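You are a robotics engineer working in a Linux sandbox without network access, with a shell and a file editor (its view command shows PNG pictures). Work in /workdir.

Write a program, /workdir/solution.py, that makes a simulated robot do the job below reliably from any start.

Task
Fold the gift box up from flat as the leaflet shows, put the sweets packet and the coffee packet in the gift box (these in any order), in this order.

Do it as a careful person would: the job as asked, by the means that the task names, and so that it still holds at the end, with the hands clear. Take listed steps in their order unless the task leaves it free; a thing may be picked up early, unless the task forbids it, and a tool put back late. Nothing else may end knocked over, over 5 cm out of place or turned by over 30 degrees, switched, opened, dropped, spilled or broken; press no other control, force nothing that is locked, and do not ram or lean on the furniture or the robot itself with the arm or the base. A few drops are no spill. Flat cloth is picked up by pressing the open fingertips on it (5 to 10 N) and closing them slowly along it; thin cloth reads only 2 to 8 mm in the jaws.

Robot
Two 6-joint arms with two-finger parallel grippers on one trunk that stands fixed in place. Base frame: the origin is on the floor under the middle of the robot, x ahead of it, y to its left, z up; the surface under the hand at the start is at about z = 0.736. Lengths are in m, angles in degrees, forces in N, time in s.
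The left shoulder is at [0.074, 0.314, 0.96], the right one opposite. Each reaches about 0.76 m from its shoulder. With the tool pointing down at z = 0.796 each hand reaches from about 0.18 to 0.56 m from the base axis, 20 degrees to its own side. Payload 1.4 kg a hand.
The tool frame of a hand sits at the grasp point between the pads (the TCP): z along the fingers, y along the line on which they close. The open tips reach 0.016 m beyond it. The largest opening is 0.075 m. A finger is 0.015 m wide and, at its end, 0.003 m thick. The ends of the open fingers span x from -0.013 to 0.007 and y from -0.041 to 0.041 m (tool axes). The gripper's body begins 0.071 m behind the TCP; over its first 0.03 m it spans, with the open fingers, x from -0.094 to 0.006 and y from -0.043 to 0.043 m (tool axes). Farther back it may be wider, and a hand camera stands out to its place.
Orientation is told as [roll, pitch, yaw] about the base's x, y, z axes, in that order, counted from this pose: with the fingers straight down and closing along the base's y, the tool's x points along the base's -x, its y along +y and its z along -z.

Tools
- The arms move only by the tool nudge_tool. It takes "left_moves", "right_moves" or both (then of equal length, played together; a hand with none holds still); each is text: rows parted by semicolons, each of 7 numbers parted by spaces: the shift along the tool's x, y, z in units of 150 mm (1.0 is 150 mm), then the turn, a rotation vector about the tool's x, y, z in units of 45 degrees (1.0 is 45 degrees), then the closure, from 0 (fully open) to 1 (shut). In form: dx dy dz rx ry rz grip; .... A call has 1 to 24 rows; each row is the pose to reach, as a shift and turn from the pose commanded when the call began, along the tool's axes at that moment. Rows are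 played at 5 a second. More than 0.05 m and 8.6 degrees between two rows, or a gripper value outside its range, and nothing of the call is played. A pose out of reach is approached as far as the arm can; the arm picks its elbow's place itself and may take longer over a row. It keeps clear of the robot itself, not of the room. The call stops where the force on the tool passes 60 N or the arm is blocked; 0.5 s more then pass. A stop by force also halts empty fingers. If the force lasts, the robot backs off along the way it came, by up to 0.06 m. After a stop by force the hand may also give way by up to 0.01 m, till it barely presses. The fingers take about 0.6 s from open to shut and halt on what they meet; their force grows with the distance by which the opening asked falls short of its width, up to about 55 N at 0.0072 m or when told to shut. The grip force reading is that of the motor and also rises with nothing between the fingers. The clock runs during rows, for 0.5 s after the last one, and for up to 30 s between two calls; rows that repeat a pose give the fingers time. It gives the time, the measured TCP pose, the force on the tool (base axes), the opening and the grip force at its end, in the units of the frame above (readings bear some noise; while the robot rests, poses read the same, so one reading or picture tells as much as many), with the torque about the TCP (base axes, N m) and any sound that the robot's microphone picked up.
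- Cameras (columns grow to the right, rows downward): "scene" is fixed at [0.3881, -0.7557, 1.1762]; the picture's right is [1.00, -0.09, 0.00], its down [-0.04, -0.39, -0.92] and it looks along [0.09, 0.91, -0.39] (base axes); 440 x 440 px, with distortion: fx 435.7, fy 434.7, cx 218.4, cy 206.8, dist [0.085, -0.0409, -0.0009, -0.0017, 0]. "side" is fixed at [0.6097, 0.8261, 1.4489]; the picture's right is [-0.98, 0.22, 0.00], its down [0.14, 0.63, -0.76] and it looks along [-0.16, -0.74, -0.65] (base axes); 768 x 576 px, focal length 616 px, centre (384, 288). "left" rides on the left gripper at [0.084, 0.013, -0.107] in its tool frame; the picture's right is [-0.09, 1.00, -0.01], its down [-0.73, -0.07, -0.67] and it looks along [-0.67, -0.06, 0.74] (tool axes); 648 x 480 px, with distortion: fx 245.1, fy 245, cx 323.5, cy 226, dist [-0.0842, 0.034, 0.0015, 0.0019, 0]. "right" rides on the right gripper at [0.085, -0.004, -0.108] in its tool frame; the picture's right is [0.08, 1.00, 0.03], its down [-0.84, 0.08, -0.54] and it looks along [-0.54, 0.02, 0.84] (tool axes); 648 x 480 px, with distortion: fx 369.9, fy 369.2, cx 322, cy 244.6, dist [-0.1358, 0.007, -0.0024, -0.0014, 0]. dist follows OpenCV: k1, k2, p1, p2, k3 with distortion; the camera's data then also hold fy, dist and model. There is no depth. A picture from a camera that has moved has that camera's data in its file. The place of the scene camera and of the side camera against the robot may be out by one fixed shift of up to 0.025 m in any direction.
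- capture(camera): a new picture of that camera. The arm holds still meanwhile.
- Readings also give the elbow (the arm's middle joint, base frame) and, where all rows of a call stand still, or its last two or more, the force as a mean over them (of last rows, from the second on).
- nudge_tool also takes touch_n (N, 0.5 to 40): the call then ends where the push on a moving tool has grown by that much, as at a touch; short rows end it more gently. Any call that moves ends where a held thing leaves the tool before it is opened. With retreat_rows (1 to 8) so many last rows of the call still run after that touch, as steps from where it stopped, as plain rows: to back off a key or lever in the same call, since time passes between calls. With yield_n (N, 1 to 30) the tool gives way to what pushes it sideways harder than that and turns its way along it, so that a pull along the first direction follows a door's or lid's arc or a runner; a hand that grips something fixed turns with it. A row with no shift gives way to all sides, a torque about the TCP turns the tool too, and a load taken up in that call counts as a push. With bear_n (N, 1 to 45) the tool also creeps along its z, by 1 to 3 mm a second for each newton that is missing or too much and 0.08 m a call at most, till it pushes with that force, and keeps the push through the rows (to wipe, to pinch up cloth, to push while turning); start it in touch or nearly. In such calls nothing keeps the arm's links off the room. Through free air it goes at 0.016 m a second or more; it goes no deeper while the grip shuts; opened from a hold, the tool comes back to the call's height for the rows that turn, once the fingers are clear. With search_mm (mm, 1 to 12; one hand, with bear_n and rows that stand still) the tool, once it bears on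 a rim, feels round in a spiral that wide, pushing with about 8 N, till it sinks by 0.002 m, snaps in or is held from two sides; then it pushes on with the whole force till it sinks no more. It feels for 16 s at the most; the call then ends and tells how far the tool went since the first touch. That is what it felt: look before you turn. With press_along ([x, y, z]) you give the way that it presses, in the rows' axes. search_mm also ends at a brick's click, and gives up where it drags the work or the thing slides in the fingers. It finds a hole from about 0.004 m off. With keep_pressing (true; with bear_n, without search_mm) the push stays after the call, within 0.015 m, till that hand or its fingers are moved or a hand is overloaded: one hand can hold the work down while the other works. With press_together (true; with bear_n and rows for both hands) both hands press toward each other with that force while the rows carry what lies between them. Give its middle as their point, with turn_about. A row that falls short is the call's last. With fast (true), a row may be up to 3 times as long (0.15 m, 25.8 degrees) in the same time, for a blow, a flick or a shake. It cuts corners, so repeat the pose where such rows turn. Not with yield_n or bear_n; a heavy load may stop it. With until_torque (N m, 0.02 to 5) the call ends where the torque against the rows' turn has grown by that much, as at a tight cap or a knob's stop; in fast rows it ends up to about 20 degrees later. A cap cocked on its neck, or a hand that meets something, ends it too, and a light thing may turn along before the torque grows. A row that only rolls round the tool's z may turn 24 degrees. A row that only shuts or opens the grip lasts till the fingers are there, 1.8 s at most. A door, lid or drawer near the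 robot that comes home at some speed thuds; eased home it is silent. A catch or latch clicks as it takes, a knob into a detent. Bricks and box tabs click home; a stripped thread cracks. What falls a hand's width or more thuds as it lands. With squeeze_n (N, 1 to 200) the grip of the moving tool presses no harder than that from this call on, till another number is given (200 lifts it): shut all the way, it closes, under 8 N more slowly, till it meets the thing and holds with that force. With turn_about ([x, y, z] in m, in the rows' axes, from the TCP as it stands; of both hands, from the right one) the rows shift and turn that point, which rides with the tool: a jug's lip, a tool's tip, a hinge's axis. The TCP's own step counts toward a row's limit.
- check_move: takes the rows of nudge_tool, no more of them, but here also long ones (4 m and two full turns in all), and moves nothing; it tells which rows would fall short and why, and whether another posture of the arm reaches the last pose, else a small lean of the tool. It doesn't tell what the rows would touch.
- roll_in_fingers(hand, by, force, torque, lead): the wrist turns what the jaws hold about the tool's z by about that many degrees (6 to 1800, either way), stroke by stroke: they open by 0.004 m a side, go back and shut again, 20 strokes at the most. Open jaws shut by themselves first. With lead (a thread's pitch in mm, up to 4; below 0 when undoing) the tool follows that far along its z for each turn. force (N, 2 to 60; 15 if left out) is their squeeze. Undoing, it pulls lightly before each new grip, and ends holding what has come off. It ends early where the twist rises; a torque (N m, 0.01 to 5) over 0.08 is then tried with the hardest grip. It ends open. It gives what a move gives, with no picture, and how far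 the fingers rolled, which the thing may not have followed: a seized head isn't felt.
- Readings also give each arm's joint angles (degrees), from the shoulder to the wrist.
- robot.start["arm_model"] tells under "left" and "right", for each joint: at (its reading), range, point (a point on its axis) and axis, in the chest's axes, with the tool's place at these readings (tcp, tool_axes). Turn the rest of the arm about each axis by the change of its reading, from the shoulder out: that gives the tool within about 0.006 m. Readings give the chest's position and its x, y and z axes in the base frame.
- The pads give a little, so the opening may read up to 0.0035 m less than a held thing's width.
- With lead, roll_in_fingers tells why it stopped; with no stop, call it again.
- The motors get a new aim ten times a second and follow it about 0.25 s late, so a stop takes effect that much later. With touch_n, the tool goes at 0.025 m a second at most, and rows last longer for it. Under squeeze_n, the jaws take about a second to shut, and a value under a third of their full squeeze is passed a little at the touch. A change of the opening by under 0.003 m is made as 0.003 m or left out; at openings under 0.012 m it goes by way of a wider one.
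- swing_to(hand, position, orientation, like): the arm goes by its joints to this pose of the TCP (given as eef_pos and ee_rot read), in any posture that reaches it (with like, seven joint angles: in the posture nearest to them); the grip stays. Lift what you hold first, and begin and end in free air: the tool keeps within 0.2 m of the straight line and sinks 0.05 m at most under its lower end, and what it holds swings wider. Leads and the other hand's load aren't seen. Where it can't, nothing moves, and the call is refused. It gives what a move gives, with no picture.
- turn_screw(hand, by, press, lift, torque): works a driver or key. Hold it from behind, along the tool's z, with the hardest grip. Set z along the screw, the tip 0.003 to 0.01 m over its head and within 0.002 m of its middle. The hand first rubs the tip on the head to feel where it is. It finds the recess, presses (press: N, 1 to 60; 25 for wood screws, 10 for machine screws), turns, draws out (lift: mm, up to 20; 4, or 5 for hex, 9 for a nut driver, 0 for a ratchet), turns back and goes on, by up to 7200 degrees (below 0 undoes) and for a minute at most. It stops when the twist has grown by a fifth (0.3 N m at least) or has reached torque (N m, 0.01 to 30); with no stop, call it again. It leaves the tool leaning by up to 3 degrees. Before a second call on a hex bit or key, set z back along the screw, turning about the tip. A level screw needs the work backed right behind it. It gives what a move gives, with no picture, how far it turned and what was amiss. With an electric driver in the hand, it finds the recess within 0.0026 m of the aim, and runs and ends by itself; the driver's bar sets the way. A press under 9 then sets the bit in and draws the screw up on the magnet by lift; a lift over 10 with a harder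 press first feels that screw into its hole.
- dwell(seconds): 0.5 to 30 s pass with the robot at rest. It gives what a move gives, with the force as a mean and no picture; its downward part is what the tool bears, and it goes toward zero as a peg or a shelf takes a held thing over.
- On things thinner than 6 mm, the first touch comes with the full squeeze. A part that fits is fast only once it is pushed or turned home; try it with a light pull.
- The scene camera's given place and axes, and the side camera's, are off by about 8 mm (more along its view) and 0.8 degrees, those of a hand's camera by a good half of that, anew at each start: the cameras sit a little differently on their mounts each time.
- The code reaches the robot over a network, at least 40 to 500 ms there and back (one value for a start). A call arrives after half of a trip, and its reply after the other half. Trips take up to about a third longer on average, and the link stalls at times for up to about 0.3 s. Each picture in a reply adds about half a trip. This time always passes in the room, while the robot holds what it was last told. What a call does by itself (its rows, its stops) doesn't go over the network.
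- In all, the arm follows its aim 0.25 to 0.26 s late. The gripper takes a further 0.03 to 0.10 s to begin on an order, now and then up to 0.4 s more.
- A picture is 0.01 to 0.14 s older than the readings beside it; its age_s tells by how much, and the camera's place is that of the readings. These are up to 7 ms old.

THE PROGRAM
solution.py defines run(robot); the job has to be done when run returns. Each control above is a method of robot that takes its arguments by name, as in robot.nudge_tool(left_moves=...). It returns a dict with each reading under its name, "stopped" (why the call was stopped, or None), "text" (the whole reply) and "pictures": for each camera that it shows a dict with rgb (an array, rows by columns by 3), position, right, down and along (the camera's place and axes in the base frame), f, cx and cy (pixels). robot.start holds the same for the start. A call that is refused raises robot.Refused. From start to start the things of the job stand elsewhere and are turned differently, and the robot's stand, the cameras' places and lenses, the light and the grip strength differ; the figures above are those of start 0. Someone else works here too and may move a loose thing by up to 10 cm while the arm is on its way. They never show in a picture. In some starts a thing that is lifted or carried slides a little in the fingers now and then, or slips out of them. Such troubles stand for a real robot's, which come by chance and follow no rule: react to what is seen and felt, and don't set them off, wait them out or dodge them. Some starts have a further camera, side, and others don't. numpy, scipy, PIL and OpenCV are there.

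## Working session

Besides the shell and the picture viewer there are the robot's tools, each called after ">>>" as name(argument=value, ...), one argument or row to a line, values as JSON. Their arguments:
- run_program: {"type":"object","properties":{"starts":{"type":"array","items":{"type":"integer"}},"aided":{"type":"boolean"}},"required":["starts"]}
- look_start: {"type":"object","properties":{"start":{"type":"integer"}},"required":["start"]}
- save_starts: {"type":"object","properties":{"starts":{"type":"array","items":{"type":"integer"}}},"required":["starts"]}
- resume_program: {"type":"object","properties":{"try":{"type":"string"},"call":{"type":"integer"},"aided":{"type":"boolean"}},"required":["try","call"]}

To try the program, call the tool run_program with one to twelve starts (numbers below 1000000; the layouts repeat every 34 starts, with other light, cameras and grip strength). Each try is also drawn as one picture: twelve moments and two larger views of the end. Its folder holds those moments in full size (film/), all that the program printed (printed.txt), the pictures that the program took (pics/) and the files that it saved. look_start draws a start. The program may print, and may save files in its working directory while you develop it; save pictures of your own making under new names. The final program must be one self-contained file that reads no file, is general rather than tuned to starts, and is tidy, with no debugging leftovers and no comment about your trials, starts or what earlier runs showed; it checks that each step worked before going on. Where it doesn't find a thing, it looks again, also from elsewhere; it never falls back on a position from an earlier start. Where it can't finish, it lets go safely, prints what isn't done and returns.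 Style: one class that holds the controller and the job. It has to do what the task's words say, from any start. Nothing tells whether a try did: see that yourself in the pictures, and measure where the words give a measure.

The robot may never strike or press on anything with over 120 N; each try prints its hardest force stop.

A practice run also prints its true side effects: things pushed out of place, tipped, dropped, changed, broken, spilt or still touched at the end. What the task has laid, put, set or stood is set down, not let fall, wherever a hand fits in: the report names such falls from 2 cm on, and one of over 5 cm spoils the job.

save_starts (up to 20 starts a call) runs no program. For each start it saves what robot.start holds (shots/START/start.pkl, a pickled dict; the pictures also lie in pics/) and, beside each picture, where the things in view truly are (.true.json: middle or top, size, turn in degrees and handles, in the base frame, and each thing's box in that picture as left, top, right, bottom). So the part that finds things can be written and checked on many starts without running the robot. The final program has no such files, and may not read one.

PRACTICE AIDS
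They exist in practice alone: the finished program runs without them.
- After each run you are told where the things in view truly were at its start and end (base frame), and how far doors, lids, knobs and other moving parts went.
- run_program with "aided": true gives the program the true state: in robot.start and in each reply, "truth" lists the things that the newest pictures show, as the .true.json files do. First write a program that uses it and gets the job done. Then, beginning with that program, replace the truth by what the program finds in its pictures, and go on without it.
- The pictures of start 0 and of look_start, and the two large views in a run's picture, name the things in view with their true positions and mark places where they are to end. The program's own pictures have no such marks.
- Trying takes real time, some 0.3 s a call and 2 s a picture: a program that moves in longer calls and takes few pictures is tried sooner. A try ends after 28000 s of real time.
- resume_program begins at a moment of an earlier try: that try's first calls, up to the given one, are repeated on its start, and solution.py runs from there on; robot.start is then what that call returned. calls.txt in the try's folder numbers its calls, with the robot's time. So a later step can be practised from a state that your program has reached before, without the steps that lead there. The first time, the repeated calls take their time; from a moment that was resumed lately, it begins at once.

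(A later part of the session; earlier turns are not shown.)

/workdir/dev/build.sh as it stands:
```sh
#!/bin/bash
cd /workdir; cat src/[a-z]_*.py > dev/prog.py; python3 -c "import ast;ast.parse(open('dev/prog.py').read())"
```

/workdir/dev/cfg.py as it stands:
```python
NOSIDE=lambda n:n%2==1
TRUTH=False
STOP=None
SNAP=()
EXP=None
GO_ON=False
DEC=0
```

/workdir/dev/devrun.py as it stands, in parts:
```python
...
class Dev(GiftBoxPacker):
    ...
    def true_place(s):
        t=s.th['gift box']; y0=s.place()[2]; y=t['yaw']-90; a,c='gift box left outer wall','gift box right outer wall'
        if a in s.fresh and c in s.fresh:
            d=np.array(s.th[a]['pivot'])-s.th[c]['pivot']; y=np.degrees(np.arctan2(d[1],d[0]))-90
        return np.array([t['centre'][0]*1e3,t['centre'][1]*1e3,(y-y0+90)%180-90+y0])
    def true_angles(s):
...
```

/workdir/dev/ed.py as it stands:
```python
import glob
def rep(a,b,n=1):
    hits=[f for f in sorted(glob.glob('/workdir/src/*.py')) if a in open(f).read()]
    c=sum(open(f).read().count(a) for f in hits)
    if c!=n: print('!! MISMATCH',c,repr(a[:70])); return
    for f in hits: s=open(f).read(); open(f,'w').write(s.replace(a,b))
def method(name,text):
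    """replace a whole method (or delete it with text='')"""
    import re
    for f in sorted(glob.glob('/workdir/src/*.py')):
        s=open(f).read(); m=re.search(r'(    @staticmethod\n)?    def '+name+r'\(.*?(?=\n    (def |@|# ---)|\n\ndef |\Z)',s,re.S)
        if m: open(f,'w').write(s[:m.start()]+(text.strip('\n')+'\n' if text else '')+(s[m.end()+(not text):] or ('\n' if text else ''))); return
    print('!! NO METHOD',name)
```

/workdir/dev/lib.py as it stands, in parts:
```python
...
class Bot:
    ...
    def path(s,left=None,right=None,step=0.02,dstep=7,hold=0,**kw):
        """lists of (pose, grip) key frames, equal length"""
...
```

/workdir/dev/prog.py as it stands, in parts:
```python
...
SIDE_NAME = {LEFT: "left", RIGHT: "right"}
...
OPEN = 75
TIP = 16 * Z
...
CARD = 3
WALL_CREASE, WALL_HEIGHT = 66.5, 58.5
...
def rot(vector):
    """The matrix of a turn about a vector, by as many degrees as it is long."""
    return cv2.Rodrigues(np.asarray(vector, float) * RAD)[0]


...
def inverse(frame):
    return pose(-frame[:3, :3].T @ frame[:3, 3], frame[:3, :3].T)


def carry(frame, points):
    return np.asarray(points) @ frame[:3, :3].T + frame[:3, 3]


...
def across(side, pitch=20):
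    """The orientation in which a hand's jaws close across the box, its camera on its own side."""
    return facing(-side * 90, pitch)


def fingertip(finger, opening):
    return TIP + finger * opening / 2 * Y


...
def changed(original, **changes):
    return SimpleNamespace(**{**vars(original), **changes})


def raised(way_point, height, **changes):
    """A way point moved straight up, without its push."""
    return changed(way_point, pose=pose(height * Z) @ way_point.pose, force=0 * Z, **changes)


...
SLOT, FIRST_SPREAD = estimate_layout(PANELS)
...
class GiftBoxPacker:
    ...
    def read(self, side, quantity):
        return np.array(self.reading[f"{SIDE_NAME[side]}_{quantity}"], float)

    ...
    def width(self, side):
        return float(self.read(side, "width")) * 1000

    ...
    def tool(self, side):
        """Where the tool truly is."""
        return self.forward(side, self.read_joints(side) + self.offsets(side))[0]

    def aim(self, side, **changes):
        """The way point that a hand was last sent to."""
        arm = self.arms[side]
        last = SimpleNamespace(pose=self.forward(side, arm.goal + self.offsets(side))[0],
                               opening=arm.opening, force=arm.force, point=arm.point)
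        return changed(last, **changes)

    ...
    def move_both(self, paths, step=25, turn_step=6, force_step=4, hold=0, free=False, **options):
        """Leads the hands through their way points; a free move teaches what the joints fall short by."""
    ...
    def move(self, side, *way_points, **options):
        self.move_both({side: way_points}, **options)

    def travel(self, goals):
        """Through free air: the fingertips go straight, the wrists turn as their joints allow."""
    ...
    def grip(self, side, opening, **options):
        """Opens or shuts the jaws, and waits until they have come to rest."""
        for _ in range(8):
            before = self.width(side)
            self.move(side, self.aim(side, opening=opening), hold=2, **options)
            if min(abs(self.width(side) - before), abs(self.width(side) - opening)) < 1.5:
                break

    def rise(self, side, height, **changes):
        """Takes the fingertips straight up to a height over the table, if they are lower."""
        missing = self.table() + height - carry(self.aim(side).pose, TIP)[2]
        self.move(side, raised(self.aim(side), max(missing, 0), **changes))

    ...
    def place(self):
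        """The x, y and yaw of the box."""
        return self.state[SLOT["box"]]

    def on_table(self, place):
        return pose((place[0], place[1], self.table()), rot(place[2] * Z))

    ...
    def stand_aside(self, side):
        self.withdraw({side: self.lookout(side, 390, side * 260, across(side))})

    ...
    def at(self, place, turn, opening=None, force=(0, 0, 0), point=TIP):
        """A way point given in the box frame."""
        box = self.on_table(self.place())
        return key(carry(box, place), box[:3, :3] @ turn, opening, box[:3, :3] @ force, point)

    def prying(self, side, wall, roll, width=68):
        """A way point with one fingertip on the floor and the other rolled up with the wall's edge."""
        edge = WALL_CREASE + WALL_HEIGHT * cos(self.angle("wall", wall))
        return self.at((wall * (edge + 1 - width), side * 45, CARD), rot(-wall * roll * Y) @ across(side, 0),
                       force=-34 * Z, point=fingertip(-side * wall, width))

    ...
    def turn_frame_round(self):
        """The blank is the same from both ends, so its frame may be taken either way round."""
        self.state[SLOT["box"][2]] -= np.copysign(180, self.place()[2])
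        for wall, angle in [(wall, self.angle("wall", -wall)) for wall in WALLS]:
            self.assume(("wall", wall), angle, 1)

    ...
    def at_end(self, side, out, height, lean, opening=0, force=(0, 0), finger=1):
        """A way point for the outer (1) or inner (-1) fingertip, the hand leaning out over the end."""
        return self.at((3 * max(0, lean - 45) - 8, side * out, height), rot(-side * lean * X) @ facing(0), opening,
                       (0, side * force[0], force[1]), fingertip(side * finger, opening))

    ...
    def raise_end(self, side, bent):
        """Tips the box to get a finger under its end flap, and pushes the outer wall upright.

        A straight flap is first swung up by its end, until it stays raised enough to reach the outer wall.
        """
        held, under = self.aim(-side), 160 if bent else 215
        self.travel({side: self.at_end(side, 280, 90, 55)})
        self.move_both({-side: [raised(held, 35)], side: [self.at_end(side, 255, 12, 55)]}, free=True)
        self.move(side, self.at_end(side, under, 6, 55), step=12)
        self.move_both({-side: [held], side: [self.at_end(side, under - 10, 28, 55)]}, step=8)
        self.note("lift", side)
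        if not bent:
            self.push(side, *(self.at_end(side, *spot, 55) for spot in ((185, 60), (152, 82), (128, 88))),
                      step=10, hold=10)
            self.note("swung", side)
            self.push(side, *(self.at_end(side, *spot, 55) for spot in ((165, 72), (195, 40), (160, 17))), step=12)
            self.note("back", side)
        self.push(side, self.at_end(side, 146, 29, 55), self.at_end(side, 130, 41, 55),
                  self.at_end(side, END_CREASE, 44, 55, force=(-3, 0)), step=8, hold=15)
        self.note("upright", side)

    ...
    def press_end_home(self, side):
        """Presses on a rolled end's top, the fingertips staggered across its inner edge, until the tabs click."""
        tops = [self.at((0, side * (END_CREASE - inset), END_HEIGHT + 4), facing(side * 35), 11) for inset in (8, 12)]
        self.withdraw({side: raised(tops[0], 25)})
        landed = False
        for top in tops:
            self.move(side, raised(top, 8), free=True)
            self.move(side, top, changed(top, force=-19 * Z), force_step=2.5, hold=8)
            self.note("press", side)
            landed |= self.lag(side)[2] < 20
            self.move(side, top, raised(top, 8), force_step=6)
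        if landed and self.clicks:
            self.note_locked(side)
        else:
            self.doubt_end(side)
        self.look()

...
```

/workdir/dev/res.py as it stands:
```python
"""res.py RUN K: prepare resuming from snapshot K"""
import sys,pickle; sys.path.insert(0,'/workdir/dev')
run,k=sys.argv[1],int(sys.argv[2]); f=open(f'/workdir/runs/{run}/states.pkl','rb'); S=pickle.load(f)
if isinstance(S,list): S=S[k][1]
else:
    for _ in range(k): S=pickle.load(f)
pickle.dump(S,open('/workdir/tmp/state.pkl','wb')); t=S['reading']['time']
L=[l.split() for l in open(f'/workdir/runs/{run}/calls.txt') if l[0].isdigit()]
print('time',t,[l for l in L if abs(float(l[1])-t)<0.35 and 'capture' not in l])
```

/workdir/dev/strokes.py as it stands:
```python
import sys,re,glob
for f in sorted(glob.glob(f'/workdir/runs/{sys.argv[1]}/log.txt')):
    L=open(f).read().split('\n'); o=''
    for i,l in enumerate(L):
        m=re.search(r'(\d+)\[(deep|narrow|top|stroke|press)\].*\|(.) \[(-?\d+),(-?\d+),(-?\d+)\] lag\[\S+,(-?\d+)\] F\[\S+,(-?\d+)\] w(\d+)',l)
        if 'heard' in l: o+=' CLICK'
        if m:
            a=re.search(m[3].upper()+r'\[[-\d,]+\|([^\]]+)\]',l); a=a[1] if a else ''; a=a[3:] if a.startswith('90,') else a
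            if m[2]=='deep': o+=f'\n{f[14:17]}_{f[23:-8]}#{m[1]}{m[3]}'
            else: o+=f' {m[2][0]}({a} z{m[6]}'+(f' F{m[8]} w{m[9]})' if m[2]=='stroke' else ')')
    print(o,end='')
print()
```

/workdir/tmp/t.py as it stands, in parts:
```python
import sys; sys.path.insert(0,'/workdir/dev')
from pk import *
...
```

```bash
cd /workdir && cat > tmp/e.py <<'EOF'
import sys; sys.path.insert(0,'/workdir/dev')
from ed import *
method('push','''
    def follow_holder(self):
        """The held box has moved as far as the hand that holds it."""
        self.state[SLOT["box"][:2]] = self.anchor + carry(self.tool(self.holder[0]), TIP)[:2]

    def push(self, side, *way_points, **options):
        """Works on the held box, while the holding arm braces itself."""
        braced = self.aim(-side, force=-way_points[-1].force * (0.8, 0.8, 0) - 10 * Z)
        self.move_both({side: way_points, -side: [self.aim(-side)] * (len(way_points) - 1) + [braced]}, **options)
        self.follow_holder()
''')
rep('''side: [self.at_end(side, 255, 12, 55)]}, free=True)
''','''side: [self.at_end(side, 255, 12, 55)]}, free=True)
        self.follow_holder()
''')
rep('''        for top in tops:
''','''        for top, press in zip(tops, (19, 15)):
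''')
rep('changed(top, force=-19 * Z)','changed(top, force=-press * Z)')
EOF
python3 tmp/e.py && dev/build.sh
```

```text
(no output)
```

>>> run_program(
  starts=[20,22,27,32,33,53],
  aided=true,
)

```text
start 20: the program ran to its end; ended at 634 s after 423 calls; force stops 0; side effects: none; picture: runs/066_start20/film.png
truly, at the start (base frame, m): gift box middle [0.456, -0.147, 0.736], turned -112.0 degrees; sweets packet middle [0.537, 0.13, 0.749], turned -17.0 degrees; gift box inside top [0.459, -0.148, 0.738], turned -112.0 degrees; coffee packet middle [0.274, -0.425, 0.752], turned -147.0 degrees; gift box right inner wall middle [0.38, -0.334, 0.736], turned to 0.0 degrees (shut 90.0, open 0.0); gift box right wall top middle [0.392, -0.304, 0.736], turned to 0.0 degrees (shut 90.0, open 0.0); gift box right outer wall middle [0.404, -0.274, 0.736], turned to 0.0 degrees (shut 90.0, open 0.0); gift box right front ear middle [0.318, -0.236, 0.736], turned to 0.0 degrees (shut 90.0, open 0.0); gift box right back ear middle [0.493, -0.307, 0.736], turned to 0.0 degrees (shut 90.0, open 0.0); gift box front wall middle [0.367, -0.111, 0.736], turned to 0.0 degrees (shut 90.0, open 0.0); gift box back wall middle [0.544, -0.182, 0.736], turned to 0.0 degrees (shut 90.0, open 0.0); gift box left outer wall middle [0.507, -0.019, 0.736], turned to 0.0 degrees (shut 90.0, open 0.0); gift box left front ear middle [0.419, 0.014, 0.736], turned to 0.0 degrees (shut 90.0, open 0.0); leaflet middle [0.734, -0.224, 0.867], turned -89.0 degrees; gift box left back ear middle [0.593, -0.057, 0.736], turned to 0.0 degrees (shut 90.0, open 0.0); gift box left wall top middle [0.519, 0.011, 0.736], turned to 0.0 degrees (shut 90.0, open 0.0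)
truly, at the end (base frame, m): gift box middle [0.376, -0.003, 0.736], turned -93.0 degrees; sweets packet middle [0.382, 0.043, 0.752], turned -3.0 degrees; gift box inside top [0.38, -0.003, 0.738], turned -93.0 degrees; coffee packet middle [0.373, -0.048, 0.755], turned 177.0 degrees; gift box right wall top middle [0.371, -0.108, 0.794], turned to 91.2 degrees (shut 90.0, open 0.0); gift box left wall top middle [0.381, 0.102, 0.794], turned to 90.7 degrees (shut 90.0, open 0.0); gift box right outer wall middle [0.371, -0.111, 0.765], turned to 89.5 degrees (shut 90.0, open 0.0); gift box left outer wall middle [0.381, 0.106, 0.765], turned to 89.5 degrees (shut 90.0, open 0.0); gift box right inner wall middle [0.371, -0.104, 0.765], turned to 88.1 degrees (shut 90.0, open 0.0); gift box right back ear middle [0.408, -0.109, 0.764], turned to 89.6 degrees (shut 90.0, open 0.0); gift box left inner wall middle [0.381, 0.099, 0.765], turned to 88.6 degrees (shut 90.0, open 0.0); gift box left front ear middle [0.344, 0.104, 0.764], turned to 89.6 degrees (shut 90.0, open 0.0); gift box right front ear middle [0.334, -0.106, 0.764], turned to 89.6 degrees (shut 90.0, open 0.0); gift box left back ear middle [0.418, 0.101, 0.764], turned to 89.6 degrees (shut 90.0, open 0.0); gift box back wall middle [0.443, -0.006, 0.765], turned to 89.2 degrees (shut 90.0, open 0.0); gift box front wall middle [0.309, 0.0, 0.765], turned to 89.5 degrees (shut 90.0, open 0.0)
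truly, parts that move: gift box right inner wall turns from 90 (shut) to 0 (open) degrees: 0 at the start, 0 to 105.8 on the way, 88.1 at the end; gift box right wall top turns from 90 (shut) to 0 (open) degrees: 0 at the start, 0 to 98.3 on the way, 91.2 at the end; gift box right outer wall turns from 90 (shut) to 0 (open) degrees: 0 at the start, 0 to 89.7 on the way, 89.5 at the end; gift box right front ear turns from 90 (shut) to 0 (open) degrees: 0 at the start, -28.1 to 148.7 on the way, 89.6 at the end; gift box right back ear turns from 90 (shut) to 0 (open) degrees: 0 at the start, 0 to 158.3 on the way, 89.6 at the end; gift box front wall turns from 90 (shut) to 0 (open) degrees: 0 at the start, 0 to 149 on the way, 89.5 at the end; gift box back wall turns from 90 (shut) to 0 (open) degrees: 0 at the start, 0 to 112.8 on the way, 89.2 at the end; gift box left outer wall turns from 90 (shut) to 0 (open) degrees: 0 at the start, 0 to 89.8 on the way, 89.5 at the end

start 22: the program ran to its end; ended at 418 s after 238 calls; force stops 0; side effects: none; picture: runs/066_start22/film.png
truly, at the start (base frame, m): gift box middle [0.367, -0.139, 0.747], turned -86.0 degrees; sweets packet middle [0.348, 0.305, 0.76], turned -14.0 degrees; gift box inside top [0.371, -0.139, 0.748], turned -86.0 degrees; coffee packet middle [0.245, -0.373, 0.762], turned -18.0 degrees; gift box right front ear middle [0.282, -0.28, 0.747], turned to 0.0 degrees (shut 90.0, open 0.0); gift box left front ear middle [0.263, -0.011, 0.747], turned to 0.0 degrees (shut 90.0, open 0.0); gift box right outer wall middle [0.376, -0.276, 0.747], turned to 0.0 degrees (shut 90.0, open 0.0); gift box left wall top middle [0.355, 0.031, 0.747], turned to 0.0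 degrees (shut 90.0, open 0.0); gift box left inner wall middle [0.353, 0.062, 0.747], turned to 0.0 degrees (shut 90.0, open 0.0); gift box right wall top middle [0.378, -0.308, 0.747], turned to 0.0 degrees (shut 90.0, open 0.0); gift box left outer wall middle [0.357, -0.002, 0.747], turned to 0.0 degrees (shut 90.0, open 0.0); gift box front wall middle [0.271, -0.145, 0.747], turned to 0.0 degrees (shut 90.0, open 0.0); gift box right inner wall middle [0.38, -0.34, 0.747], turned to 0.0 degrees (shut 90.0, open 0.0); gift box right back ear middle [0.47, -0.267, 0.747], turned to 0.0 degrees (shut 90.0, open 0.0); gift box left back ear middle [0.452, 0.002, 0.747], turned to 0.0 degrees (shut 90.0, open 0.0); gift box back wall middle [0.462, -0.132, 0.747], turned to 0.0 degrees (shut 90.0, open 0.0)
truly, at the end (base frame, m): gift box middle [0.355, -0.138, 0.747], turned -89.0 degrees; sweets packet middle [0.385, 0.37, 0.76], turned 2.0 degrees; gift box inside top [0.359, -0.138, 0.748], turned -89.0 degrees; coffee packet middle [0.245, -0.373, 0.762], turned -18.0 degrees; gift box right wall top middle [0.358, -0.308, 0.747], turned to -0.0 degrees (shut 90.0, open 0.0); gift box right inner wall middle [0.358, -0.34, 0.747], turned to -0.0 degrees (shut 90.0, open 0.0); gift box left inner wall middle [0.352, 0.064, 0.747], turned to -0.0 degrees (shut 90.0, open 0.0); gift box right outer wall middle [0.357, -0.276, 0.747], turned to 0.2 degrees (shut 90.0, open 0.0); gift box left wall top middle [0.352, 0.032, 0.747], turned to -0.0 degrees (shut 90.0, open 0.0); gift box left outer wall middle [0.353, -0.001, 0.747], turned to 0.1 degrees (shut 90.0, open 0.0); gift box right front ear middle [0.263, -0.274, 0.747], turned to 0.1 degrees (shut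 90.0, open 0.0); gift box right back ear middle [0.451, -0.271, 0.747], turned to 0.6 degrees (shut 90.0, open 0.0); gift box left back ear middle [0.447, -0.002, 0.747], turned to 0.1 degrees (shut 90.0, open 0.0); gift box left front ear middle [0.258, -0.005, 0.747], turned to 0.1 degrees (shut 90.0, open 0.0); gift box front wall middle [0.259, -0.14, 0.747], turned to 0.1 degrees (shut 90.0, open 0.0); gift box back wall middle [0.451, -0.137, 0.747], turned to 0.0 degrees (shut 90.0, open 0.0)
truly, parts that move: gift box right front ear turns from 90 (shut) to 0 (open) degrees: 0 at the start, 0 to 0.1 on the way, 0.1 at the end; gift box left front ear turns from 90 (shut) to 0 (open) degrees: 0 at the start, 0 to 0.1 on the way, 0.1 at the end; gift box right outer wall turns from 90 (shut) to 0 (open) degrees: 0 at the start, 0 to 0.2 on the way, 0.2 at the end; gift box left wall top turns from 90 (shut) to 0 (open) degrees: 0 at the start, 0 to 0 on the way, -0 at the end; gift box left inner wall turns from 90 (shut) to 0 (open) degrees: 0 at the start, 0 to 0 on the way, -0 at the end; gift box right wall top turns from 90 (shut) to 0 (open) degrees: 0 at the start, 0 to 0 on the way, -0 at the end; gift box left outer wall turns from 90 (shut) to 0 (open) degrees: 0 at the start, 0 to 0.1 on the way, 0.1 at the end; gift box front wall turns from 90 (shut) to 0 (open) degrees: 0 at the start, 0 to 0.1 on the way, 0.1 at the end

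start 27: the program ran to its end; ended at 658 s after 380 calls; force stops 0; side effects: none; picture: runs/066_start27/film.png
truly, at the start (base frame, m): gift box middle [0.452, -0.063, 0.733], turned -60.0 degrees; sweets packet middle [0.336, 0.217, 0.747], turned -155.0 degrees; gift box inside top [0.456, -0.061, 0.734], turned -60.0 degrees; coffee packet middle [0.491, -0.456, 0.749], turned 62.0 degrees; gift box left front ear middle [0.303, 0.006, 0.733], turned to 0.0 degrees (shut 90.0, open 0.0); gift box left inner wall middle [0.351, 0.111, 0.733], turned to 0.0 degrees (shut 90.0, open 0.0); gift box left wall top middle [0.367, 0.084, 0.733], turned to 0.0 degrees (shut 90.0, open 0.0); gift box left outer wall middle [0.383, 0.056, 0.733], turned to 0.0 degrees (shut 90.0, open 0.0); gift box front wall middle [0.369, -0.111, 0.733], turned to 0.0 degrees (shut 90.0, open 0.0); gift box left back ear middle [0.466, 0.1, 0.733], turned to 0.0 degrees (shut 90.0, open 0.0); gift box back wall middle [0.535, -0.015, 0.733], turned to 0.0 degrees (shut 90.0, open 0.0); gift box right front ear middle [0.438, -0.227, 0.733], turned to 0.0 degrees (shut 90.0, open 0.0); gift box right outer wall middle [0.521, -0.182, 0.733], turned to 0.0 degrees (shut 90.0, open 0.0)
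truly, at the end (base frame, m): gift box middle [0.378, 0.0, 0.733], turned -92.0 degrees; sweets packet middle [0.375, 0.047, 0.75], turned 177.0 degrees; gift box inside top [0.382, 0.0, 0.734], turned -92.0 degrees; coffee packet middle [0.373, -0.045, 0.751], turned -3.0 degrees; gift box right wall top middle [0.375, -0.105, 0.791], turned to 89.0 degrees (shut 90.0, open 0.0); gift box left wall top middle [0.381, 0.105, 0.791], turned to 87.3 degrees (shut 90.0, open 0.0); gift box right outer wall middle [0.375, -0.108, 0.762], turned to 89.5 degrees (shut 90.0, open 0.0); gift box right inner wall middle [0.375, -0.101, 0.762], turned to 90.3 degrees (shut 90.0, open 0.0); gift box right back ear middle [0.412, -0.106, 0.761], turned to 89.6 degrees (shut 90.0, open 0.0); gift box right front ear middle [0.338, -0.104, 0.761], turned to 89.6 degrees (shut 90.0, open 0.0); gift box left outer wall middle [0.381, 0.109, 0.762], turned to 89.5 degrees (shut 90.0, open 0.0); gift box left inner wall middle [0.381, 0.101, 0.762], turned to 91.9 degrees (shut 90.0, open 0.0); gift box left front ear middle [0.344, 0.106, 0.761], turned to 89.6 degrees (shut 90.0, open 0.0); gift box left back ear middle [0.418, 0.104, 0.761], turned to 89.6 degrees (shut 90.0, open 0.0); gift box back wall middle [0.445, -0.002, 0.762], turned to 89.2 degrees (shut 90.0, open 0.0); gift box front wall middle [0.311, 0.002, 0.762], turned to 89.4 degrees (shut 90.0, open 0.0)
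truly, parts that move: gift box left front ear turns from 90 (shut) to 0 (open) degrees: 0 at the start, -24.7 to 148.1 on the way, 89.6 at the end; gift box left inner wall turns from 90 (shut) to 0 (open) degrees: 0 at the start, 0 to 108.9 on the way, 91.9 at the end; gift box left wall top turns from 90 (shut) to 0 (open) degrees: 0 at the start, -0.1 to 98.5 on the way, 87.3 at the end; gift box left outer wall turns from 90 (shut) to 0 (open) degrees: 0 at the start, 0 to 90.4 on the way, 89.5 at the end; gift box front wall turns from 90 (shut) to 0 (open) degrees: 0 at the start, 0 to 147.4 on the way, 89.4 at the end; gift box left back ear turns from 90 (shut) to 0 (open) degrees: 0 at the start, 0 to 154.4 on the way, 89.6 at the end; gift box back wall turns from 90 (shut) to 0 (open) degrees: 0 at the start, 0 to 111.3 on the way, 89.2 at the end; gift box right front ear turns from 90 (shut) to 0 (open) degrees: 0 at the start, -24.7 to 149.8 on the way, 89.6 at the end

start 32: the program ran to its end; ended at 620 s after 407 calls; force stops 0; side effects: none; picture: runs/066_start32/film.png
truly, at the start (base frame, m): gift box middle [0.446, -0.021, 0.737], turned -130.0 degrees; sweets packet middle [0.374, 0.245, 0.751], turned -59.0 degrees; gift box inside top [0.449, -0.023, 0.738], turned -130.0 degrees; coffee packet middle [0.405, -0.425, 0.752], turned -47.0 degrees; gift box front wall middle [0.372, 0.041, 0.737], turned to 0.0 degrees (shut 90.0, open 0.0); gift box left front ear middle [0.459, 0.143, 0.737], turned to 0.0 degrees (shut 90.0, open 0.0); gift box right front ear middle [0.287, -0.064, 0.737], turned to 0.0 degrees (shut 90.0, open 0.0); gift box left outer wall middle [0.533, 0.085, 0.737], turned to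 0.0 degrees (shut 90.0, open 0.0); gift box left wall top middle [0.554, 0.11, 0.737], turned to 0.0 degrees (shut 90.0, open 0.0); gift box right outer wall middle [0.358, -0.126, 0.737], turned to 0.0 degrees (shut 90.0, open 0.0); gift box left inner wall middle [0.574, 0.135, 0.737], turned to 0.0 degrees (shut 90.0, open 0.0); gift box right wall top middle [0.337, -0.151, 0.737], turned to 0.0 degrees (shut 90.0, open 0.0); gift box back wall middle [0.519, -0.082, 0.737], turned to 0.0 degrees (shut 90.0, open 0.0); gift box right inner wall middle [0.317, -0.176, 0.737], turned to 0.0 degrees (shut 90.0, open 0.0); gift box left back ear middle [0.604, 0.023, 0.737], turned to 0.0 degrees (shut 90.0, open 0.0); gift box right back ear middle [0.432, -0.184, 0.737], turned to 0.0 degrees (shut 90.0, open 0.0)
truly, at the end (base frame, m): gift box middle [0.383, 0.0, 0.737], turned -91.0 degrees; sweets packet middle [0.38, 0.049, 0.754], turned 1.0 degrees; gift box inside top [0.387, 0.0, 0.738], turned -91.0 degrees; coffee packet middle [0.38, -0.046, 0.755], turned -1.0 degrees; gift box right wall top middle [0.381, -0.105, 0.795], turned to 90.1 degrees (shut 90.0, open 0.0); gift box left wall top middle [0.385, 0.105, 0.795], turned to 87.3 degrees (shut 90.0, open 0.0); gift box right outer wall middle [0.381, -0.109, 0.766], turned to 89.5 degrees (shut 90.0, open 0.0); gift box right inner wall middle [0.381, -0.102, 0.766], turned to 89.1 degrees (shut 90.0, open 0.0); gift box left outer wall middle [0.385, 0.108, 0.766], turned to 89.5 degrees (shut 90.0, open 0.0); gift box right back ear middle [0.418, -0.106, 0.765], turned to 89.6 degrees (shut 90.0, open 0.0); gift box right front ear middle [0.344, -0.105, 0.765], turned to 89.6 degrees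 (shut 90.0, open 0.0); gift box left inner wall middle [0.385, 0.101, 0.766], turned to 92.0 degrees (shut 90.0, open 0.0); gift box left front ear middle [0.348, 0.106, 0.765], turned to 89.6 degrees (shut 90.0, open 0.0); gift box left back ear middle [0.422, 0.104, 0.765], turned to 89.6 degrees (shut 90.0, open 0.0); gift box back wall middle [0.45, -0.002, 0.766], turned to 89.3 degrees (shut 90.0, open 0.0); gift box front wall middle [0.316, 0.001, 0.766], turned to 89.5 degrees (shut 90.0, open 0.0)
truly, parts that move: gift box front wall turns from 90 (shut) to 0 (open) degrees: 0 at the start, 0 to 146.8 on the way, 89.5 at the end; gift box left front ear turns from 90 (shut) to 0 (open) degrees: 0 at the start, -22.5 to 146.1 on the way, 89.6 at the end; gift box right front ear turns from 90 (shut) to 0 (open) degrees: 0 at the start, -22.5 to 149.4 on the way, 89.6 at the end; gift box left outer wall turns from 90 (shut) to 0 (open) degrees: 0 at the start, 0 to 90.4 on the way, 89.5 at the end; gift box left wall top turns from 90 (shut) to 0 (open) degrees: 0 at the start, 0 to 98.4 on the way, 87.3 at the end; gift box right outer wall turns from 90 (shut) to 0 (open) degrees: 0 at the start, 0 to 90.4 on the way, 89.5 at the end; gift box left inner wall turns from 90 (shut) to 0 (open) degrees: 0 at the start, 0 to 105.4 on the way, 92 at the end; gift box right wall top turns from 90 (shut) to 0 (open) degrees: 0 at the start, 0 to 98.3 on the way, 90.1 at the end

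start 33: the program ran to its end; ended at 664 s after 389 calls; force stops 0; side effects: none; picture: runs/066_start33/film.png
truly, at the start (base frame, m): gift box middle [0.329, 0.083, 0.743], turned 98.0 degrees; sweets packet middle [0.345, 0.382, 0.757], turned -107.0 degrees; gift box inside top [0.325, 0.083, 0.745], turned 98.0 degrees; coffee packet middle [0.55, -0.303, 0.758], turned 66.0 degrees; gift box right outer wall middle [0.31, 0.219, 0.743], turned to 0.0 degrees (shut 90.0, open 0.0); gift box right wall top middle [0.305, 0.251, 0.743], turned to 0.0 degrees (shut 90.0, open 0.0); gift box right front ear middle [0.404, 0.23, 0.743], turned to 0.0 degrees (shut 90.0, open 0.0); gift box right inner wall middle [0.301, 0.283, 0.743], turned to 0.0 degrees (shut 90.0, open 0.0); gift box right back ear middle [0.217, 0.203, 0.743], turned to 0.0 degrees (shut 90.0, open 0.0); gift box front wall middle [0.424, 0.097, 0.743], turned to 0.0 degrees (shut 90.0, open 0.0); gift box back wall middle [0.235, 0.07, 0.743], turned to 0.0 degrees (shut 90.0, open 0.0); gift box left outer wall middle [0.349, -0.053, 0.743], turned to 0.0 degrees (shut 90.0, open 0.0); gift box left front ear middle [0.442, -0.037, 0.743], turned to 0.0 degrees (shut 90.0, open 0.0); gift box left back ear middle [0.255, -0.063, 0.743], turned to 0.0 degrees (shut 90.0, open 0.0); gift box left wall top middle [0.353, -0.085, 0.743], turned to 0.0 degrees (shut 90.0, open 0.0); gift box left inner wall middle [0.358, -0.116, 0.743], turned to 0.0 degrees (shut 90.0, open 0.0)
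truly, at the end (base frame, m): gift box middle [0.381, 0.005, 0.743], turned 90.0 degrees; sweets packet middle [0.382, 0.051, 0.76], turned 178.0 degrees; gift box inside top [0.377, 0.005, 0.745], turned 90.0 degrees; coffee packet middle [0.384, -0.038, 0.761], turned 0.0 degrees; gift box left wall top middle [0.381, -0.1, 0.802], turned to 85.5 degrees (shut 90.0, open 0.0); gift box right wall top middle [0.381, 0.11, 0.801], turned to 92.1 degrees (shut 90.0, open 0.0); gift box left outer wall middle [0.381, -0.103, 0.773], turned to 89.5 degrees (shut 90.0, open 0.0); gift box left inner wall middle [0.381, -0.096, 0.773], turned to 93.7 degrees (shut 90.0, open 0.0); gift box right outer wall middle [0.381, 0.114, 0.773], turned to 89.5 degrees (shut 90.0, open 0.0); gift box left front ear middle [0.418, -0.1, 0.772], turned to 89.6 degrees (shut 90.0, open 0.0); gift box left back ear middle [0.344, -0.1, 0.771], turned to 89.6 degrees (shut 90.0, open 0.0); gift box right inner wall middle [0.381, 0.107, 0.773], turned to 87.1 degrees (shut 90.0, open 0.0); gift box right back ear middle [0.344, 0.11, 0.771], turned to 89.6 degrees (shut 90.0, open 0.0); gift box right front ear middle [0.418, 0.11, 0.772], turned to 89.6 degrees (shut 90.0, open 0.0); gift box front wall middle [0.448, 0.005, 0.773], turned to 89.3 degrees (shut 90.0, open 0.0); gift box back wall middle [0.314, 0.005, 0.773], turned to 89.5 degrees (shut 90.0, open 0.0)
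truly, parts that move: gift box right outer wall turns from 90 (shut) to 0 (open) degrees: 0 at the start, 0 to 90.4 on the way, 89.5 at the end; gift box right wall top turns from 90 (shut) to 0 (open) degrees: 0 at the start, 0 to 98.8 on the way, 92.1 at the end; gift box right front ear turns from 90 (shut) to 0 (open) degrees: 0 at the start, 0 to 156 on the way, 89.6 at the end; gift box right inner wall turns from 90 (shut) to 0 (open) degrees: 0 at the start, 0 to 106.3 on the way, 87.1 at the end; gift box right back ear turns from 90 (shut) to 0 (open) degrees: 0 at the start, -26 to 142.5 on the way, 89.6 at the end; gift box front wall turns from 90 (shut) to 0 (open) degrees: 0 at the start, -0.1 to 113.5 on the way, 89.3 at the end; gift box back wall turns from 90 (shut) to 0 (open) degrees: 0 at the start, 0 to 148.2 on the way, 89.5 at the end; gift box left outer wall turns from 90 (shut) to 0 (open) degrees: 0 at the start, -0.1 to 89.7 on the way, 89.5 at the end

start 53: the program ran to its end; ended at 724 s after 404 calls; force stops 0; side effects: none; picture: runs/066_start53/film.png
truly, at the start (base frame, m): gift box middle [0.496, -0.136, 0.738], turned 57.0 degrees; sweets packet middle [0.616, 0.179, 0.751], turned -137.0 degrees; gift box inside top [0.493, -0.133, 0.74], turned 57.0 degrees; coffee packet middle [0.678, -0.342, 0.753], turned 69.0 degrees; gift box left inner wall middle [0.385, -0.304, 0.738], turned to 0.0 degrees (shut 90.0, open 0.0); gift box left wall top middle [0.403, -0.278, 0.738], turned to 0.0 degrees (shut 90.0, open 0.0); gift box left outer wall middle [0.421, -0.25, 0.738], turned to 0.0 degrees (shut 90.0, open 0.0); gift box left back ear middle [0.344, -0.196, 0.738], turned to 0.0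 degrees (shut 90.0, open 0.0); gift box left front ear middle [0.501, -0.3, 0.738], turned to 0.0 degrees (shut 90.0, open 0.0)
truly, at the end (base frame, m): gift box middle [0.391, -0.005, 0.738], turned 90.0 degrees; sweets packet middle [0.389, 0.037, 0.754], turned 179.0 degrees; gift box inside top [0.387, -0.005, 0.74], turned 90.0 degrees; coffee packet middle [0.39, -0.052, 0.756], turned 0.0 degrees; gift box left wall top middle [0.391, -0.11, 0.796], turned to 85.7 degrees (shut 90.0, open 0.0); gift box right wall top middle [0.39, 0.101, 0.796], turned to 88.5 degrees (shut 90.0, open 0.0); gift box left outer wall middle [0.391, -0.113, 0.767], turned to 89.5 degrees (shut 90.0, open 0.0); gift box left inner wall middle [0.391, -0.106, 0.768], turned to 93.6 degrees (shut 90.0, open 0.0); gift box right outer wall middle [0.39, 0.104, 0.767], turned to 89.5 degrees (shut 90.0, open 0.0); gift box left back ear middle [0.354, -0.11, 0.766], turned to 89.6 degrees (shut 90.0, open 0.0); gift box left front ear middle [0.428, -0.11, 0.766], turned to 89.6 degrees (shut 90.0, open 0.0); gift box right inner wall middle [0.39, 0.097, 0.768], turned to 90.8 degrees (shut 90.0, open 0.0); gift box right front ear middle [0.428, 0.101, 0.766], turned to 89.6 degrees (shut 90.0, open 0.0); gift box right back ear middle [0.353, 0.101, 0.766], turned to 89.6 degrees (shut 90.0, open 0.0); gift box back wall middle [0.324, -0.005, 0.767], turned to 89.4 degrees (shut 90.0, open 0.0); gift box front wall middle [0.457, -0.005, 0.767], turned to 89.2 degrees (shut 90.0, open 0.0)
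truly, parts that move: gift box left inner wall turns from 90 (shut) to 0 (open) degrees: 0 at the start, 0 to 105.3 on the way, 93.6 at the end; gift box left wall top turns from 90 (shut) to 0 (open) degrees: 0 at the start, 0 to 98.2 on the way, 85.7 at the end; gift box left outer wall turns from 90 (shut) to 0 (open) degrees: 0 at the start, -0.1 to 90.4 on the way, 89.5 at the end; gift box left back ear turns from 90 (shut) to 0 (open) degrees: 0 at the start, -30.7 to 148.4 on the way, 89.6 at the end; gift box left front ear turns from 90 (shut) to 0 (open) degrees: 0 at the start, 0 to 156.3 on the way, 89.6 at the end; gift box right back ear turns from 90 (shut) to 0 (open) degrees: 0 at the start, -30.7 to 147.7 on the way, 89.6 at the end; gift box back wall turns from 90 (shut) to 0 (open) degrees: 0 at the start, 0 to 149.5 on the way, 89.4 at the end; gift box right outer wall turns from 90 (shut) to 0 (open) degrees: 0 at the start, 0 to 90.4 on the way, 89.5 at the end
```

```bash
cd /workdir && python3 dev/sum.py 066; python3 dev/strokes.py '066*' | cut -c1-420 | sed -E 's/ t\([^)]*\)//g'
```

```text
20: edge 254 puttsa:0 raislw:4 9 16 21 creanw:28 foldfle:40 foldnle:42 foldnre:45 foldfre:48 lockre:51 rollreo:52 <heard: click, click> lockle:64 rollleo:65 <heard: click, click> packp:78 84 88 DONE time 634 real 953 cpu 34 qmin 0.84
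22: edge 238 puttsa:0 raislw:4 9 14 19 23 28 33 38 43 48 53 58 63 GAVE UP 'dev limit' time 416 real 415 cpu 20 qmin 0.92
27: edge 278 puttsa:0 raislw:4 6 11 18 23 creanw:30 foldfle:40 foldnle:42 foldnre:45 foldfre:48 lockre:51 rollreo:52 <heard: click, click> lockle:64 rollleo:65 <heard: click, click> packp:80 86 DONE time 657 real 943 cpu 26 qmin 0.75
32: edge 297 puttsa:0 raislw:4 9 16 21 creanw:28 foldfle:38 foldnle:40 foldnre:43 foldfre:46 lockre:49 rollreo:50 <heard: click, click> lockle:64 rollleo:65 <heard: click, click> packp:78 84 DONE time 619 real 923 cpu 34 qmin 0.79
33: edge 259 puttca:0 raislw:4 9 14 21 26 creanw:33 foldfle:45 foldnle:47 foldnre:50 foldfre:53 lockre:56 rollreo:57 <heard: click, click> lockle:69 rollleo:70 <heard: click, click> packp:85 91 DONE time 663 real 935 cpu 27 qmin 0.81
53: edge 321 puttsa:0 puttca:4 raislw:9 14 21 26 creanw:33 foldfle:45 foldnle:47 foldnre:50 foldfre:53 lockre:56 rollreo:57 <heard: click, click> lockle:69 rollleo:70 <heard: click, click> packp:85 91 DONE time 723 real 976 cpu 27 qmin 0.77

066_20#58r n(71,105 z10) CLICK s(81,99 z18 F9 w10) p(90,89 z59) p(91,88 z60)
066_20#72l n(70,106 z10) CLICK s(81,100 z16 F9 w10) p(89,91 z59) p(92,88 z60)
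066_27#58r n(70,105 z14) CLICK s(81,99 z14 F6 w9) p(89,91 z61) p(89,90 z61)
066_27#72l n(70,108 z9) s(77,102 z8 F3 w13) CLICK s(83,98 z7 F4 w10) p(87,92 z58) p(87,92 z59)
066_32#56r n(71,105 z10) s(72,108 z9 F4 w9) CLICK s(82,98 z8 F4 w10) p(89,90 z58) p(90,90 z58)
066_32#72l n(71,105 z12) CLICK s(80,100 z11 F6 w10) p(83,97 z60) p(87,92 z60)
066_33#63r n(70,106 z15) CLICK s(81,99 z8 F3 w10) p(81,98 z58) p(85,94 z58)
066_33#77l n(70,106 z11) s(79,102 z11 F6 w9) CLICK s(83,97 z8 F4 w11) p(92,88 z61) p(92,88 z61)
066_53#63r n(71,105 z15) CLICK s(80,100 z13 F8 w10) p(85,94 z59) p(86,94 z59)
066_53#77l n(70,108 z11) s(74,105 z8 F2 w13) CLICK s(83,98 z7 F4 w10) p(88,91 z57) p(88,91 z58)
```

```bash
cd /workdir; grep -E '^(edge|look[1-5] )' runs/066_start22/log.txt | cut -c1-220; python3 dev/sum.py 066 22 4 42 | sed 's/ m\[/m[/'; python3 dev/sum.py 066 33 4 13
```

```text
look1 4s q0.93 [368,-135,3] W[0,0] err[1,4,0] z-2
look2 10s q0.92 [370,-136,4] W[0,0] err[3,3,0] z-1
look3 15s q0.93 [369,-137,3] W[0,0] err[2,2,-1] z-1
look4 20s q0.92 [370,-138,3] W[0,0] err[3,1,-1] z-2
look5 24s q0.94 [370,-138,3] W[0,0] err[3,1,-1] z-1
edge 238 offsets [ 0.6 -0.1  0.2 -1.8  1.2 -0.5] [-1.2  0.1  0.2 -0.8 -2.4  1.7] [1,0,3] [-1,2,7]
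== 4 raising the long walls
  5[far 49 False]m[0,0,0] W[0,0] |r [-3,-92,0] lag[-2,0,0] F[6,-2,2] w75
  6[landed]m[0,0,0] |r [83,-42,-7] lag[8,-2,9] F[-3,-2,30] w75
  7[sq]m[0,0,0] |r [93,-44,-2] lag[-1,-1,3] F[1,2,23] w60
  8[roll]m[0,0,0] |r [53,-43,-9] lag[12,-1,13] F[0,0,29] w44
look13 q0.94 [369,-139,3] W[0,1] err[4,0,0] z-1
== 9 raising the long walls
  10[far 47 False]m[0,0,0] |r [-5,-92,-1] lag[0,1,1] F[1,0,-2] w75
  11[landed]m[0,0,0] |r [86,-44,-8] lag[8,-1,9] F[-1,1,31] w74
  12[sq]m[0,0,0] |r [93,-43,-2] lag[2,-2,3] F[1,0,22] w59
  13[roll]m[0,0,0] |r [54,-44,-9] lag[12,0,12] F[-1,-1,30] w45
look14 q0.95 [368,-138,3] W[0,1] err[3,1,0] z-1
== 14 raising the long walls
  15[far 46 False]m[0,0,0] |r [-5,-93,-3] lag[0,1,2] F[1,0,-5] w75
  16[landed]m[0,0,0] |r [83,-44,-7] lag[9,-1,9] F[-3,0,30] w75
  17[sq]m[0,0,0] |r [91,-43,-2] lag[0,-2,3] F[2,1,21] w61
  18[roll]m[0,0,0] |r [52,-44,-10] lag[11,0,13] F[1,-1,27] w44
look15 q0.95 [365,-138,2] W[0,0] err[3,1,0] z-1
== 19 raising the long walls
  20[far 41 False]m[0,0,0] |r [-2,-94,-4] lag[1,2,4] F[0,1,-4] w75
  21[landed]m[0,0,0] |r [81,-45,-5] lag[9,0,6] F[-2,0,31] w74
  22[sq]m[0,0,0] R[0,1] |r [97,-43,0] lag[-8,-2,2] F[-3,-2,23] w49
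look16 q0.95 [364,-139,2] W[0,1] err[3,0,-1] z-1
== 23 raising the long walls
  24[far 39 False]m[0,0,0] |r [-3,-92,0] lag[0,1,0] F[7,0,2] w75
  25[landed]m[0,0,0] |r [88,-43,-7] lag[9,-2,9] F[-1,0,32] w75
  26[sq]m[0,0,0] |r [95,-44,-2] lag[2,-1,3] F[-1,0,23] w57
  27[roll]m[0,0,0] |r [55,-47,-8] lag[13,2,12] F[-1,-1,31] w43
look17 q0.95 [363,-138,2] W[0,1] err[4,0,0] z-1
== 28 raising the long walls
  29[far 38 False]m[0,0,0] |r [-1,-94,-2] lag[-1,2,2] F[2,1,-3] w75
  30[landed]m[0,0,0] |r [84,-45,-7] lag[7,0,9] F[-2,-1,30] w75
  31[sq]m[0,0,0] |r [92,-43,-1] lag[-1,-2,3] F[1,0,26] w60
  32[roll]m[0,0,0] |r [53,-43,-9] lag[11,-2,13] F[-2,0,29] w44
look18 q0.95 [361,-138,1] W[0,1] err[4,0,0] z-1
== 33 raising the long walls
  34[far 35 False]m[0,0,0] |r [0,-92,-2] lag[0,1,2] F[0,1,-3] w75
  35[landed]m[0,0,0] |r [87,-43,-7] lag[8,-2,8] F[-3,0,30] w74
  36[sq]m[0,0,0] |r [95,-44,-1] lag[0,-1,3] F[1,0,21] w57
  37[roll]m[0,0,0] |r [55,-46,-8] lag[13,1,12] F[0,0,29] w44
look19 q0.95 [361,-138,1] W[0,1] err[4,0,0] z-1
== 38 raising the long walls
  39[far 35 False]m[0,0,0] |r [-3,-92,-1] lag[0,1,1] F[1,0,-4] w75
  40[landed]m[0,0,0] |r [83,-44,-7] lag[8,-1,9] F[-5,-1,32] w75
  41[sq]m[0,0,0] |r [93,-43,-2] lag[-2,-2,3] F[-1,0,22] w59
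  42[roll]m[0,0,0] |r [54,-46,-9] lag[11,1,12] F[-1,-1,30] w44
look20 q0.95 [360,-138,1] W[0,1] err[4,0,0] z-1
== 4 raising the long walls
  5[far 29 False] m[0,0,0] W[0,0] |l [22,105,2] lag[-2,2,-1] F[5,1,1] w75
  6[landed] m[0,0,0] |l [84,49,0] lag[8,-3,2] F[-4,0,32] w74
  7[sq] m[0,0,0] L[0,1] |l [96,46,4] lag[-5,-2,-2] F[-4,2,24] w58
  8[roll] m[0,0,0] |l [58,49,-5] lag[9,-3,9] F[1,-2,30] w43
look15 q0.94 [329,77,8] W[0,2] err[6,-4,-1] z-0
== 9 raising the long walls
  10[far 24 False] m[0,0,0] |l [24,109,0] lag[0,1,0] F[6,-1,0] w74
  11[landed] m[0,0,0] |l [88,48,-2] lag[7,-2,4] F[-3,0,31] w74
  12[sq] m[2,0,0] |l [93,45,3] lag[2,0,-1] F[-3,1,25] w71
  13[roll] m[2,0,0] W[0,40] |l [50,48,-2] lag[4,-2,5] F[1,-1,30] w67
look16 q0.92 [326,77,8] W[0,16] err[5,-3,-1] z-0
```

```bash
cd /workdir && cat > dev/pry.py <<'EOF'
import sys,re,glob
for f in sorted(glob.glob(f'/workdir/runs/{sys.argv[1]}/log.txt')):
    L=open(f).read().split('\n'); o=f'{f[15:17]}_{f[23:-8]}'
    def P(l):
        m=re.search(r'\|(.) \[(-?\d+),(-?\d+),(-?\d+)\] lag\[(-?\d+),\S+ F\S+ w(\d+)',l); return m[1],*map(int,m.groups()[1:])
    L=[l for l in L if '!!' not in l]
    for i,l in enumerate(L):
        if '[landed]' in l and '[sq]' in L[i+1]:
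            h,x,y,z,lx,w=P(l); _,x2,_,z2,lx2,w2=P(L[i+1]); s=1 if x>0 else -1
            o+=f" {h}{'F' if s>0 else 'N'}(o{abs(x)+w/2:.0f} z{z} l{lx*s}>o{abs(x2)+w2/2:.0f} w{w2}"
            if '[roll]' in L[i+2]:
                W=re.search(r'W\[(-?\d+),(-?\d+)',L[i+2]); a=int(W[1+(s>0)]); o+=f">w{P(L[i+2])[5]} {a}"+('' if a>25 else ' X')
            else: o+=' X'
            o+=')'
    if len(o)>8: print(o)
EOF
python3 dev/pry.py '0[56][3567]_*' | tail -24
```

```text
57_36 rF(o120 z-6 l9>o122 w71>w45 11 X) rN(o135 z-3 l-6>o122 w65>w44 11 X)
57_41 rN(o141 z-4 l-11>o129 w64>w46 7 X) rN(o138 z-4 l-9>o129 w66>w54 38) lF(o121 z-12 l8>o123 w64>w46 8 X) lF(o121 z-12 l8>o122 w63>w54 40)
57_55 lN(o130 z-4 l-5>o129 w64>w60 34) lF(o121 z-6 l7>o124 w66>w54 34)
57_60 lN(o136 z-4 l-7>o129 w68>w54 34) lF(o119 z-8 l9>o124 w63>w54 34)
57_62 lF(o122 z-5 l7>o126 w72>w68 40) rN(o134 z-3 l-5>o128 w70>w66 39)
57_63 rF(o120 z-10 l9>o122 w63>w54 32) rN(o138 z-5 l-8>o131 w70>w44 12 X) rN(o136 z-5 l-7>o129 w70>w53 46)
63_1 lF(o122 z-9 l8>o126 w65>w63 35) lN(o140 z-6 l-10>o130 w69>w65 40)
63_10 lF(o128 z-7 l7>o128 w67>w64 36) rN(o136 z-6 l-7>o130 w71>w56 36)
63_11 rF(o122 z-6 l8>o125 w70>w54 34) lN(o136 z-7 l-7>o130 w69>w54 35)
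63_12 rF(o122 z-5 l8>o126 w69>w54 34) rN(o136 z-4 l-7>o128 w67>w44 5 X) rN(o138 z-3 l-8>o128 w67>w54 40)
63_13 lN(o131 z-4 l-5>o130 w58>w45 0 X) lN(o132 z-5 l-4>o132 w69>w66 38) lF(o125 z-11 l7>o124 w61>w59 34)
65_14 lF(o120 z-9 l8>o124 w66>w54 34) lN(o136 z-5 l-8>o128 w70>w44 12 X)
65_15 rF(o120 z-7 l9>o125 w70>w66 40) lN(o134 z-4 l-5>o128 w71>w67 41)
65_16 rN(o140 z-4 l-11>o126 w65>w62 37) rF(o120 z-5 l9>o124 w70>w66 40)
65_18 rF(o120 z-3 l9>o126 w73>w69 42) rN(o135 z-3 l-7>o132 w66>w63 38)
65_35 lF(o122 z-9 l7>o125 w66>w64 36) lN(o137 z-5 l-8>o130 w70>w66 40)
65_43 lN(o134 z-4 l-4>o126 w71>w67 40) lF(o120 z-6 l10>o121 w66>w63 36)
66_20 rN(o136 z-4 l-8>o130 w68>w45 13 X) rF(o121 z-7 l7>o122 w65>w54 33)
66_22 rF(o120 z-7 l8>o123 w60>w44 0 X) rF(o123 z-8 l8>o122 w59>w45 0 X) rF(o120 z-7 l9>o122 w61>w44 0 X) rF(o118 z-5 l9>o122 w49 X) rF(o126 z-7 l9>o124 w57>w43 0 X) rF(o122 z-7 l7>o122 w60>w44 0 X) rF(o124 z-7 l8>o124 w57>w44 0 X) rF(o120 z-7 l8>o122 w59>w44 0 X) rF(o118 z-7 l9>o122 w57>w44 0 X) rF(o126 z-7 l8>o124 w57>w45 0 X) rF(o120 z-7 l8>o123 w60>w44 0 X) rF(o124 z-7 l9>o123 w56>w44 0 X)
66_27 lN(o130 z-7 l-3>o126 w71>w67 41) lF(o118 z-8 l10>o124 w65>w62 36)
66_32 rN(o134 z-6 l-7>o129 w74>w69 39) rF(o122 z-11 l7>o124 w65>w62 36)
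66_33 lF(o121 z0 l8>o125 w58>w43 0 X) lF(o125 z-2 l7>o128 w71>w67 40) rN(o139 z-6 l-7>o131 w68>w61 39)
66_53 rN(o130 z-6 l-6>o130 w69>w66 38) rF(o122 z-8 l7>o124 w65>w62 36)
```

```bash
cd /workdir && cat > dev/exp.py <<'EOF'
from prog import *
def pry(s,side,wall,S,shift,rows,press=30,top=12,margin=4,S2=None):
    def st():
        x=carry(inverse(s.on_table(s.place()))@s.tool(side),fingertip(side*wall,s.width(side)))
        return f" o{abs(x[0]):.0f},{x[2]:.0f} w{s.width(side):.0f} a{s.true_angles()['wall',wall]:.0f}"
    beyond = WALL_CREASE + WALL_HEIGHT + margin
    landing = rot(wall * 2.5 * Y) @ across(side, 0)
    over = s.at((wall * beyond, side * 45, 10), landing, OPEN, point=fingertip(side * wall, OPEN))
    landed = s.at((wall * (beyond - OPEN / 2), side * 45, CARD / 2), landing, force=-3 * Z)
    s.travel({side: raised(over, 30)})
    s.move(side, over, step=10, free=True)
    s.move(side, landed, changed(landed, force=-press * Z,point=fingertip(-side*wall,2*shift)), step=4, force_step=6)
    o=f'{SIDE_NAME[side][0]}{wall} S{S} sh{shift} n{rows} p{press}:'+st()
    if rows:
        W=[s.at((wall*(beyond-OPEN),side*45,CARD),rot(wall*2.5*(1-t)*Y)@across(side,0),45,-(press+4*t)*Z,fingertip(-side*wall,OPEN)) for t in np.linspace(0,1,rows)]
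        W=[changed(w,point=fingertip(-side*wall,2*shift+(70-2*shift)*t)) for w,t in zip(W,np.linspace(0,1,rows))]
        s.move(side,*W,squeeze_n=S)
    else: s.move(side, s.aim(side, opening=45), hold=4, squeeze_n=S)
    o+=' |'+st()
    rolls = [s.prying(side, wall, roll, s.width(side)) for roll in np.arange(0, top+.1, 3)]
    s.move(side, *rolls, hold=0 if top<20 else 15,squeeze_n=S2 or S); o+=' |'+st()
    s.move(side, raised(rolls[len(rolls)//2], 0), turn_step=5)
    s.move(side, raised(s.aim(side), 3), force_step=8)
    s.grip(side, OPEN,squeeze_n=200); s.rise(side,25)
    s.state[SLOT['box']]=s.true_place()+s.err
    s.log(o+f" rest{s.true_angles()['wall',wall]:.0f}")
def variants(s):
    options = []
    for turned in (True, False):
        s.turn_frame_round()
        options += [(s.strain(side, wall), turned, side, wall) for side, wall in product(SIDES, WALLS)]
    strain, turned, side, wall = min(options)
    if turned: s.turn_frame_round()
    s.stand_aside(-side)
    import cfg
    for v in cfg.V: pry(s,side,wall,*v)
EOF
cat >> dev/cfg.py <<'EOF'
EXP='variants'
V=[(18,0,0),(10,0,0),(10,18,0),(18,18,0),(9,0,10),(12,10,10),(8,10,10),(18,10,6),(10,30,0),(14,20,6),(6,10,10),(10,10,10,36)]
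EOF
python3 dev/res.py 066_start22 4
```

```text
time 59.0 [['45', '59.0', 's', 'nudge_tool']]
```

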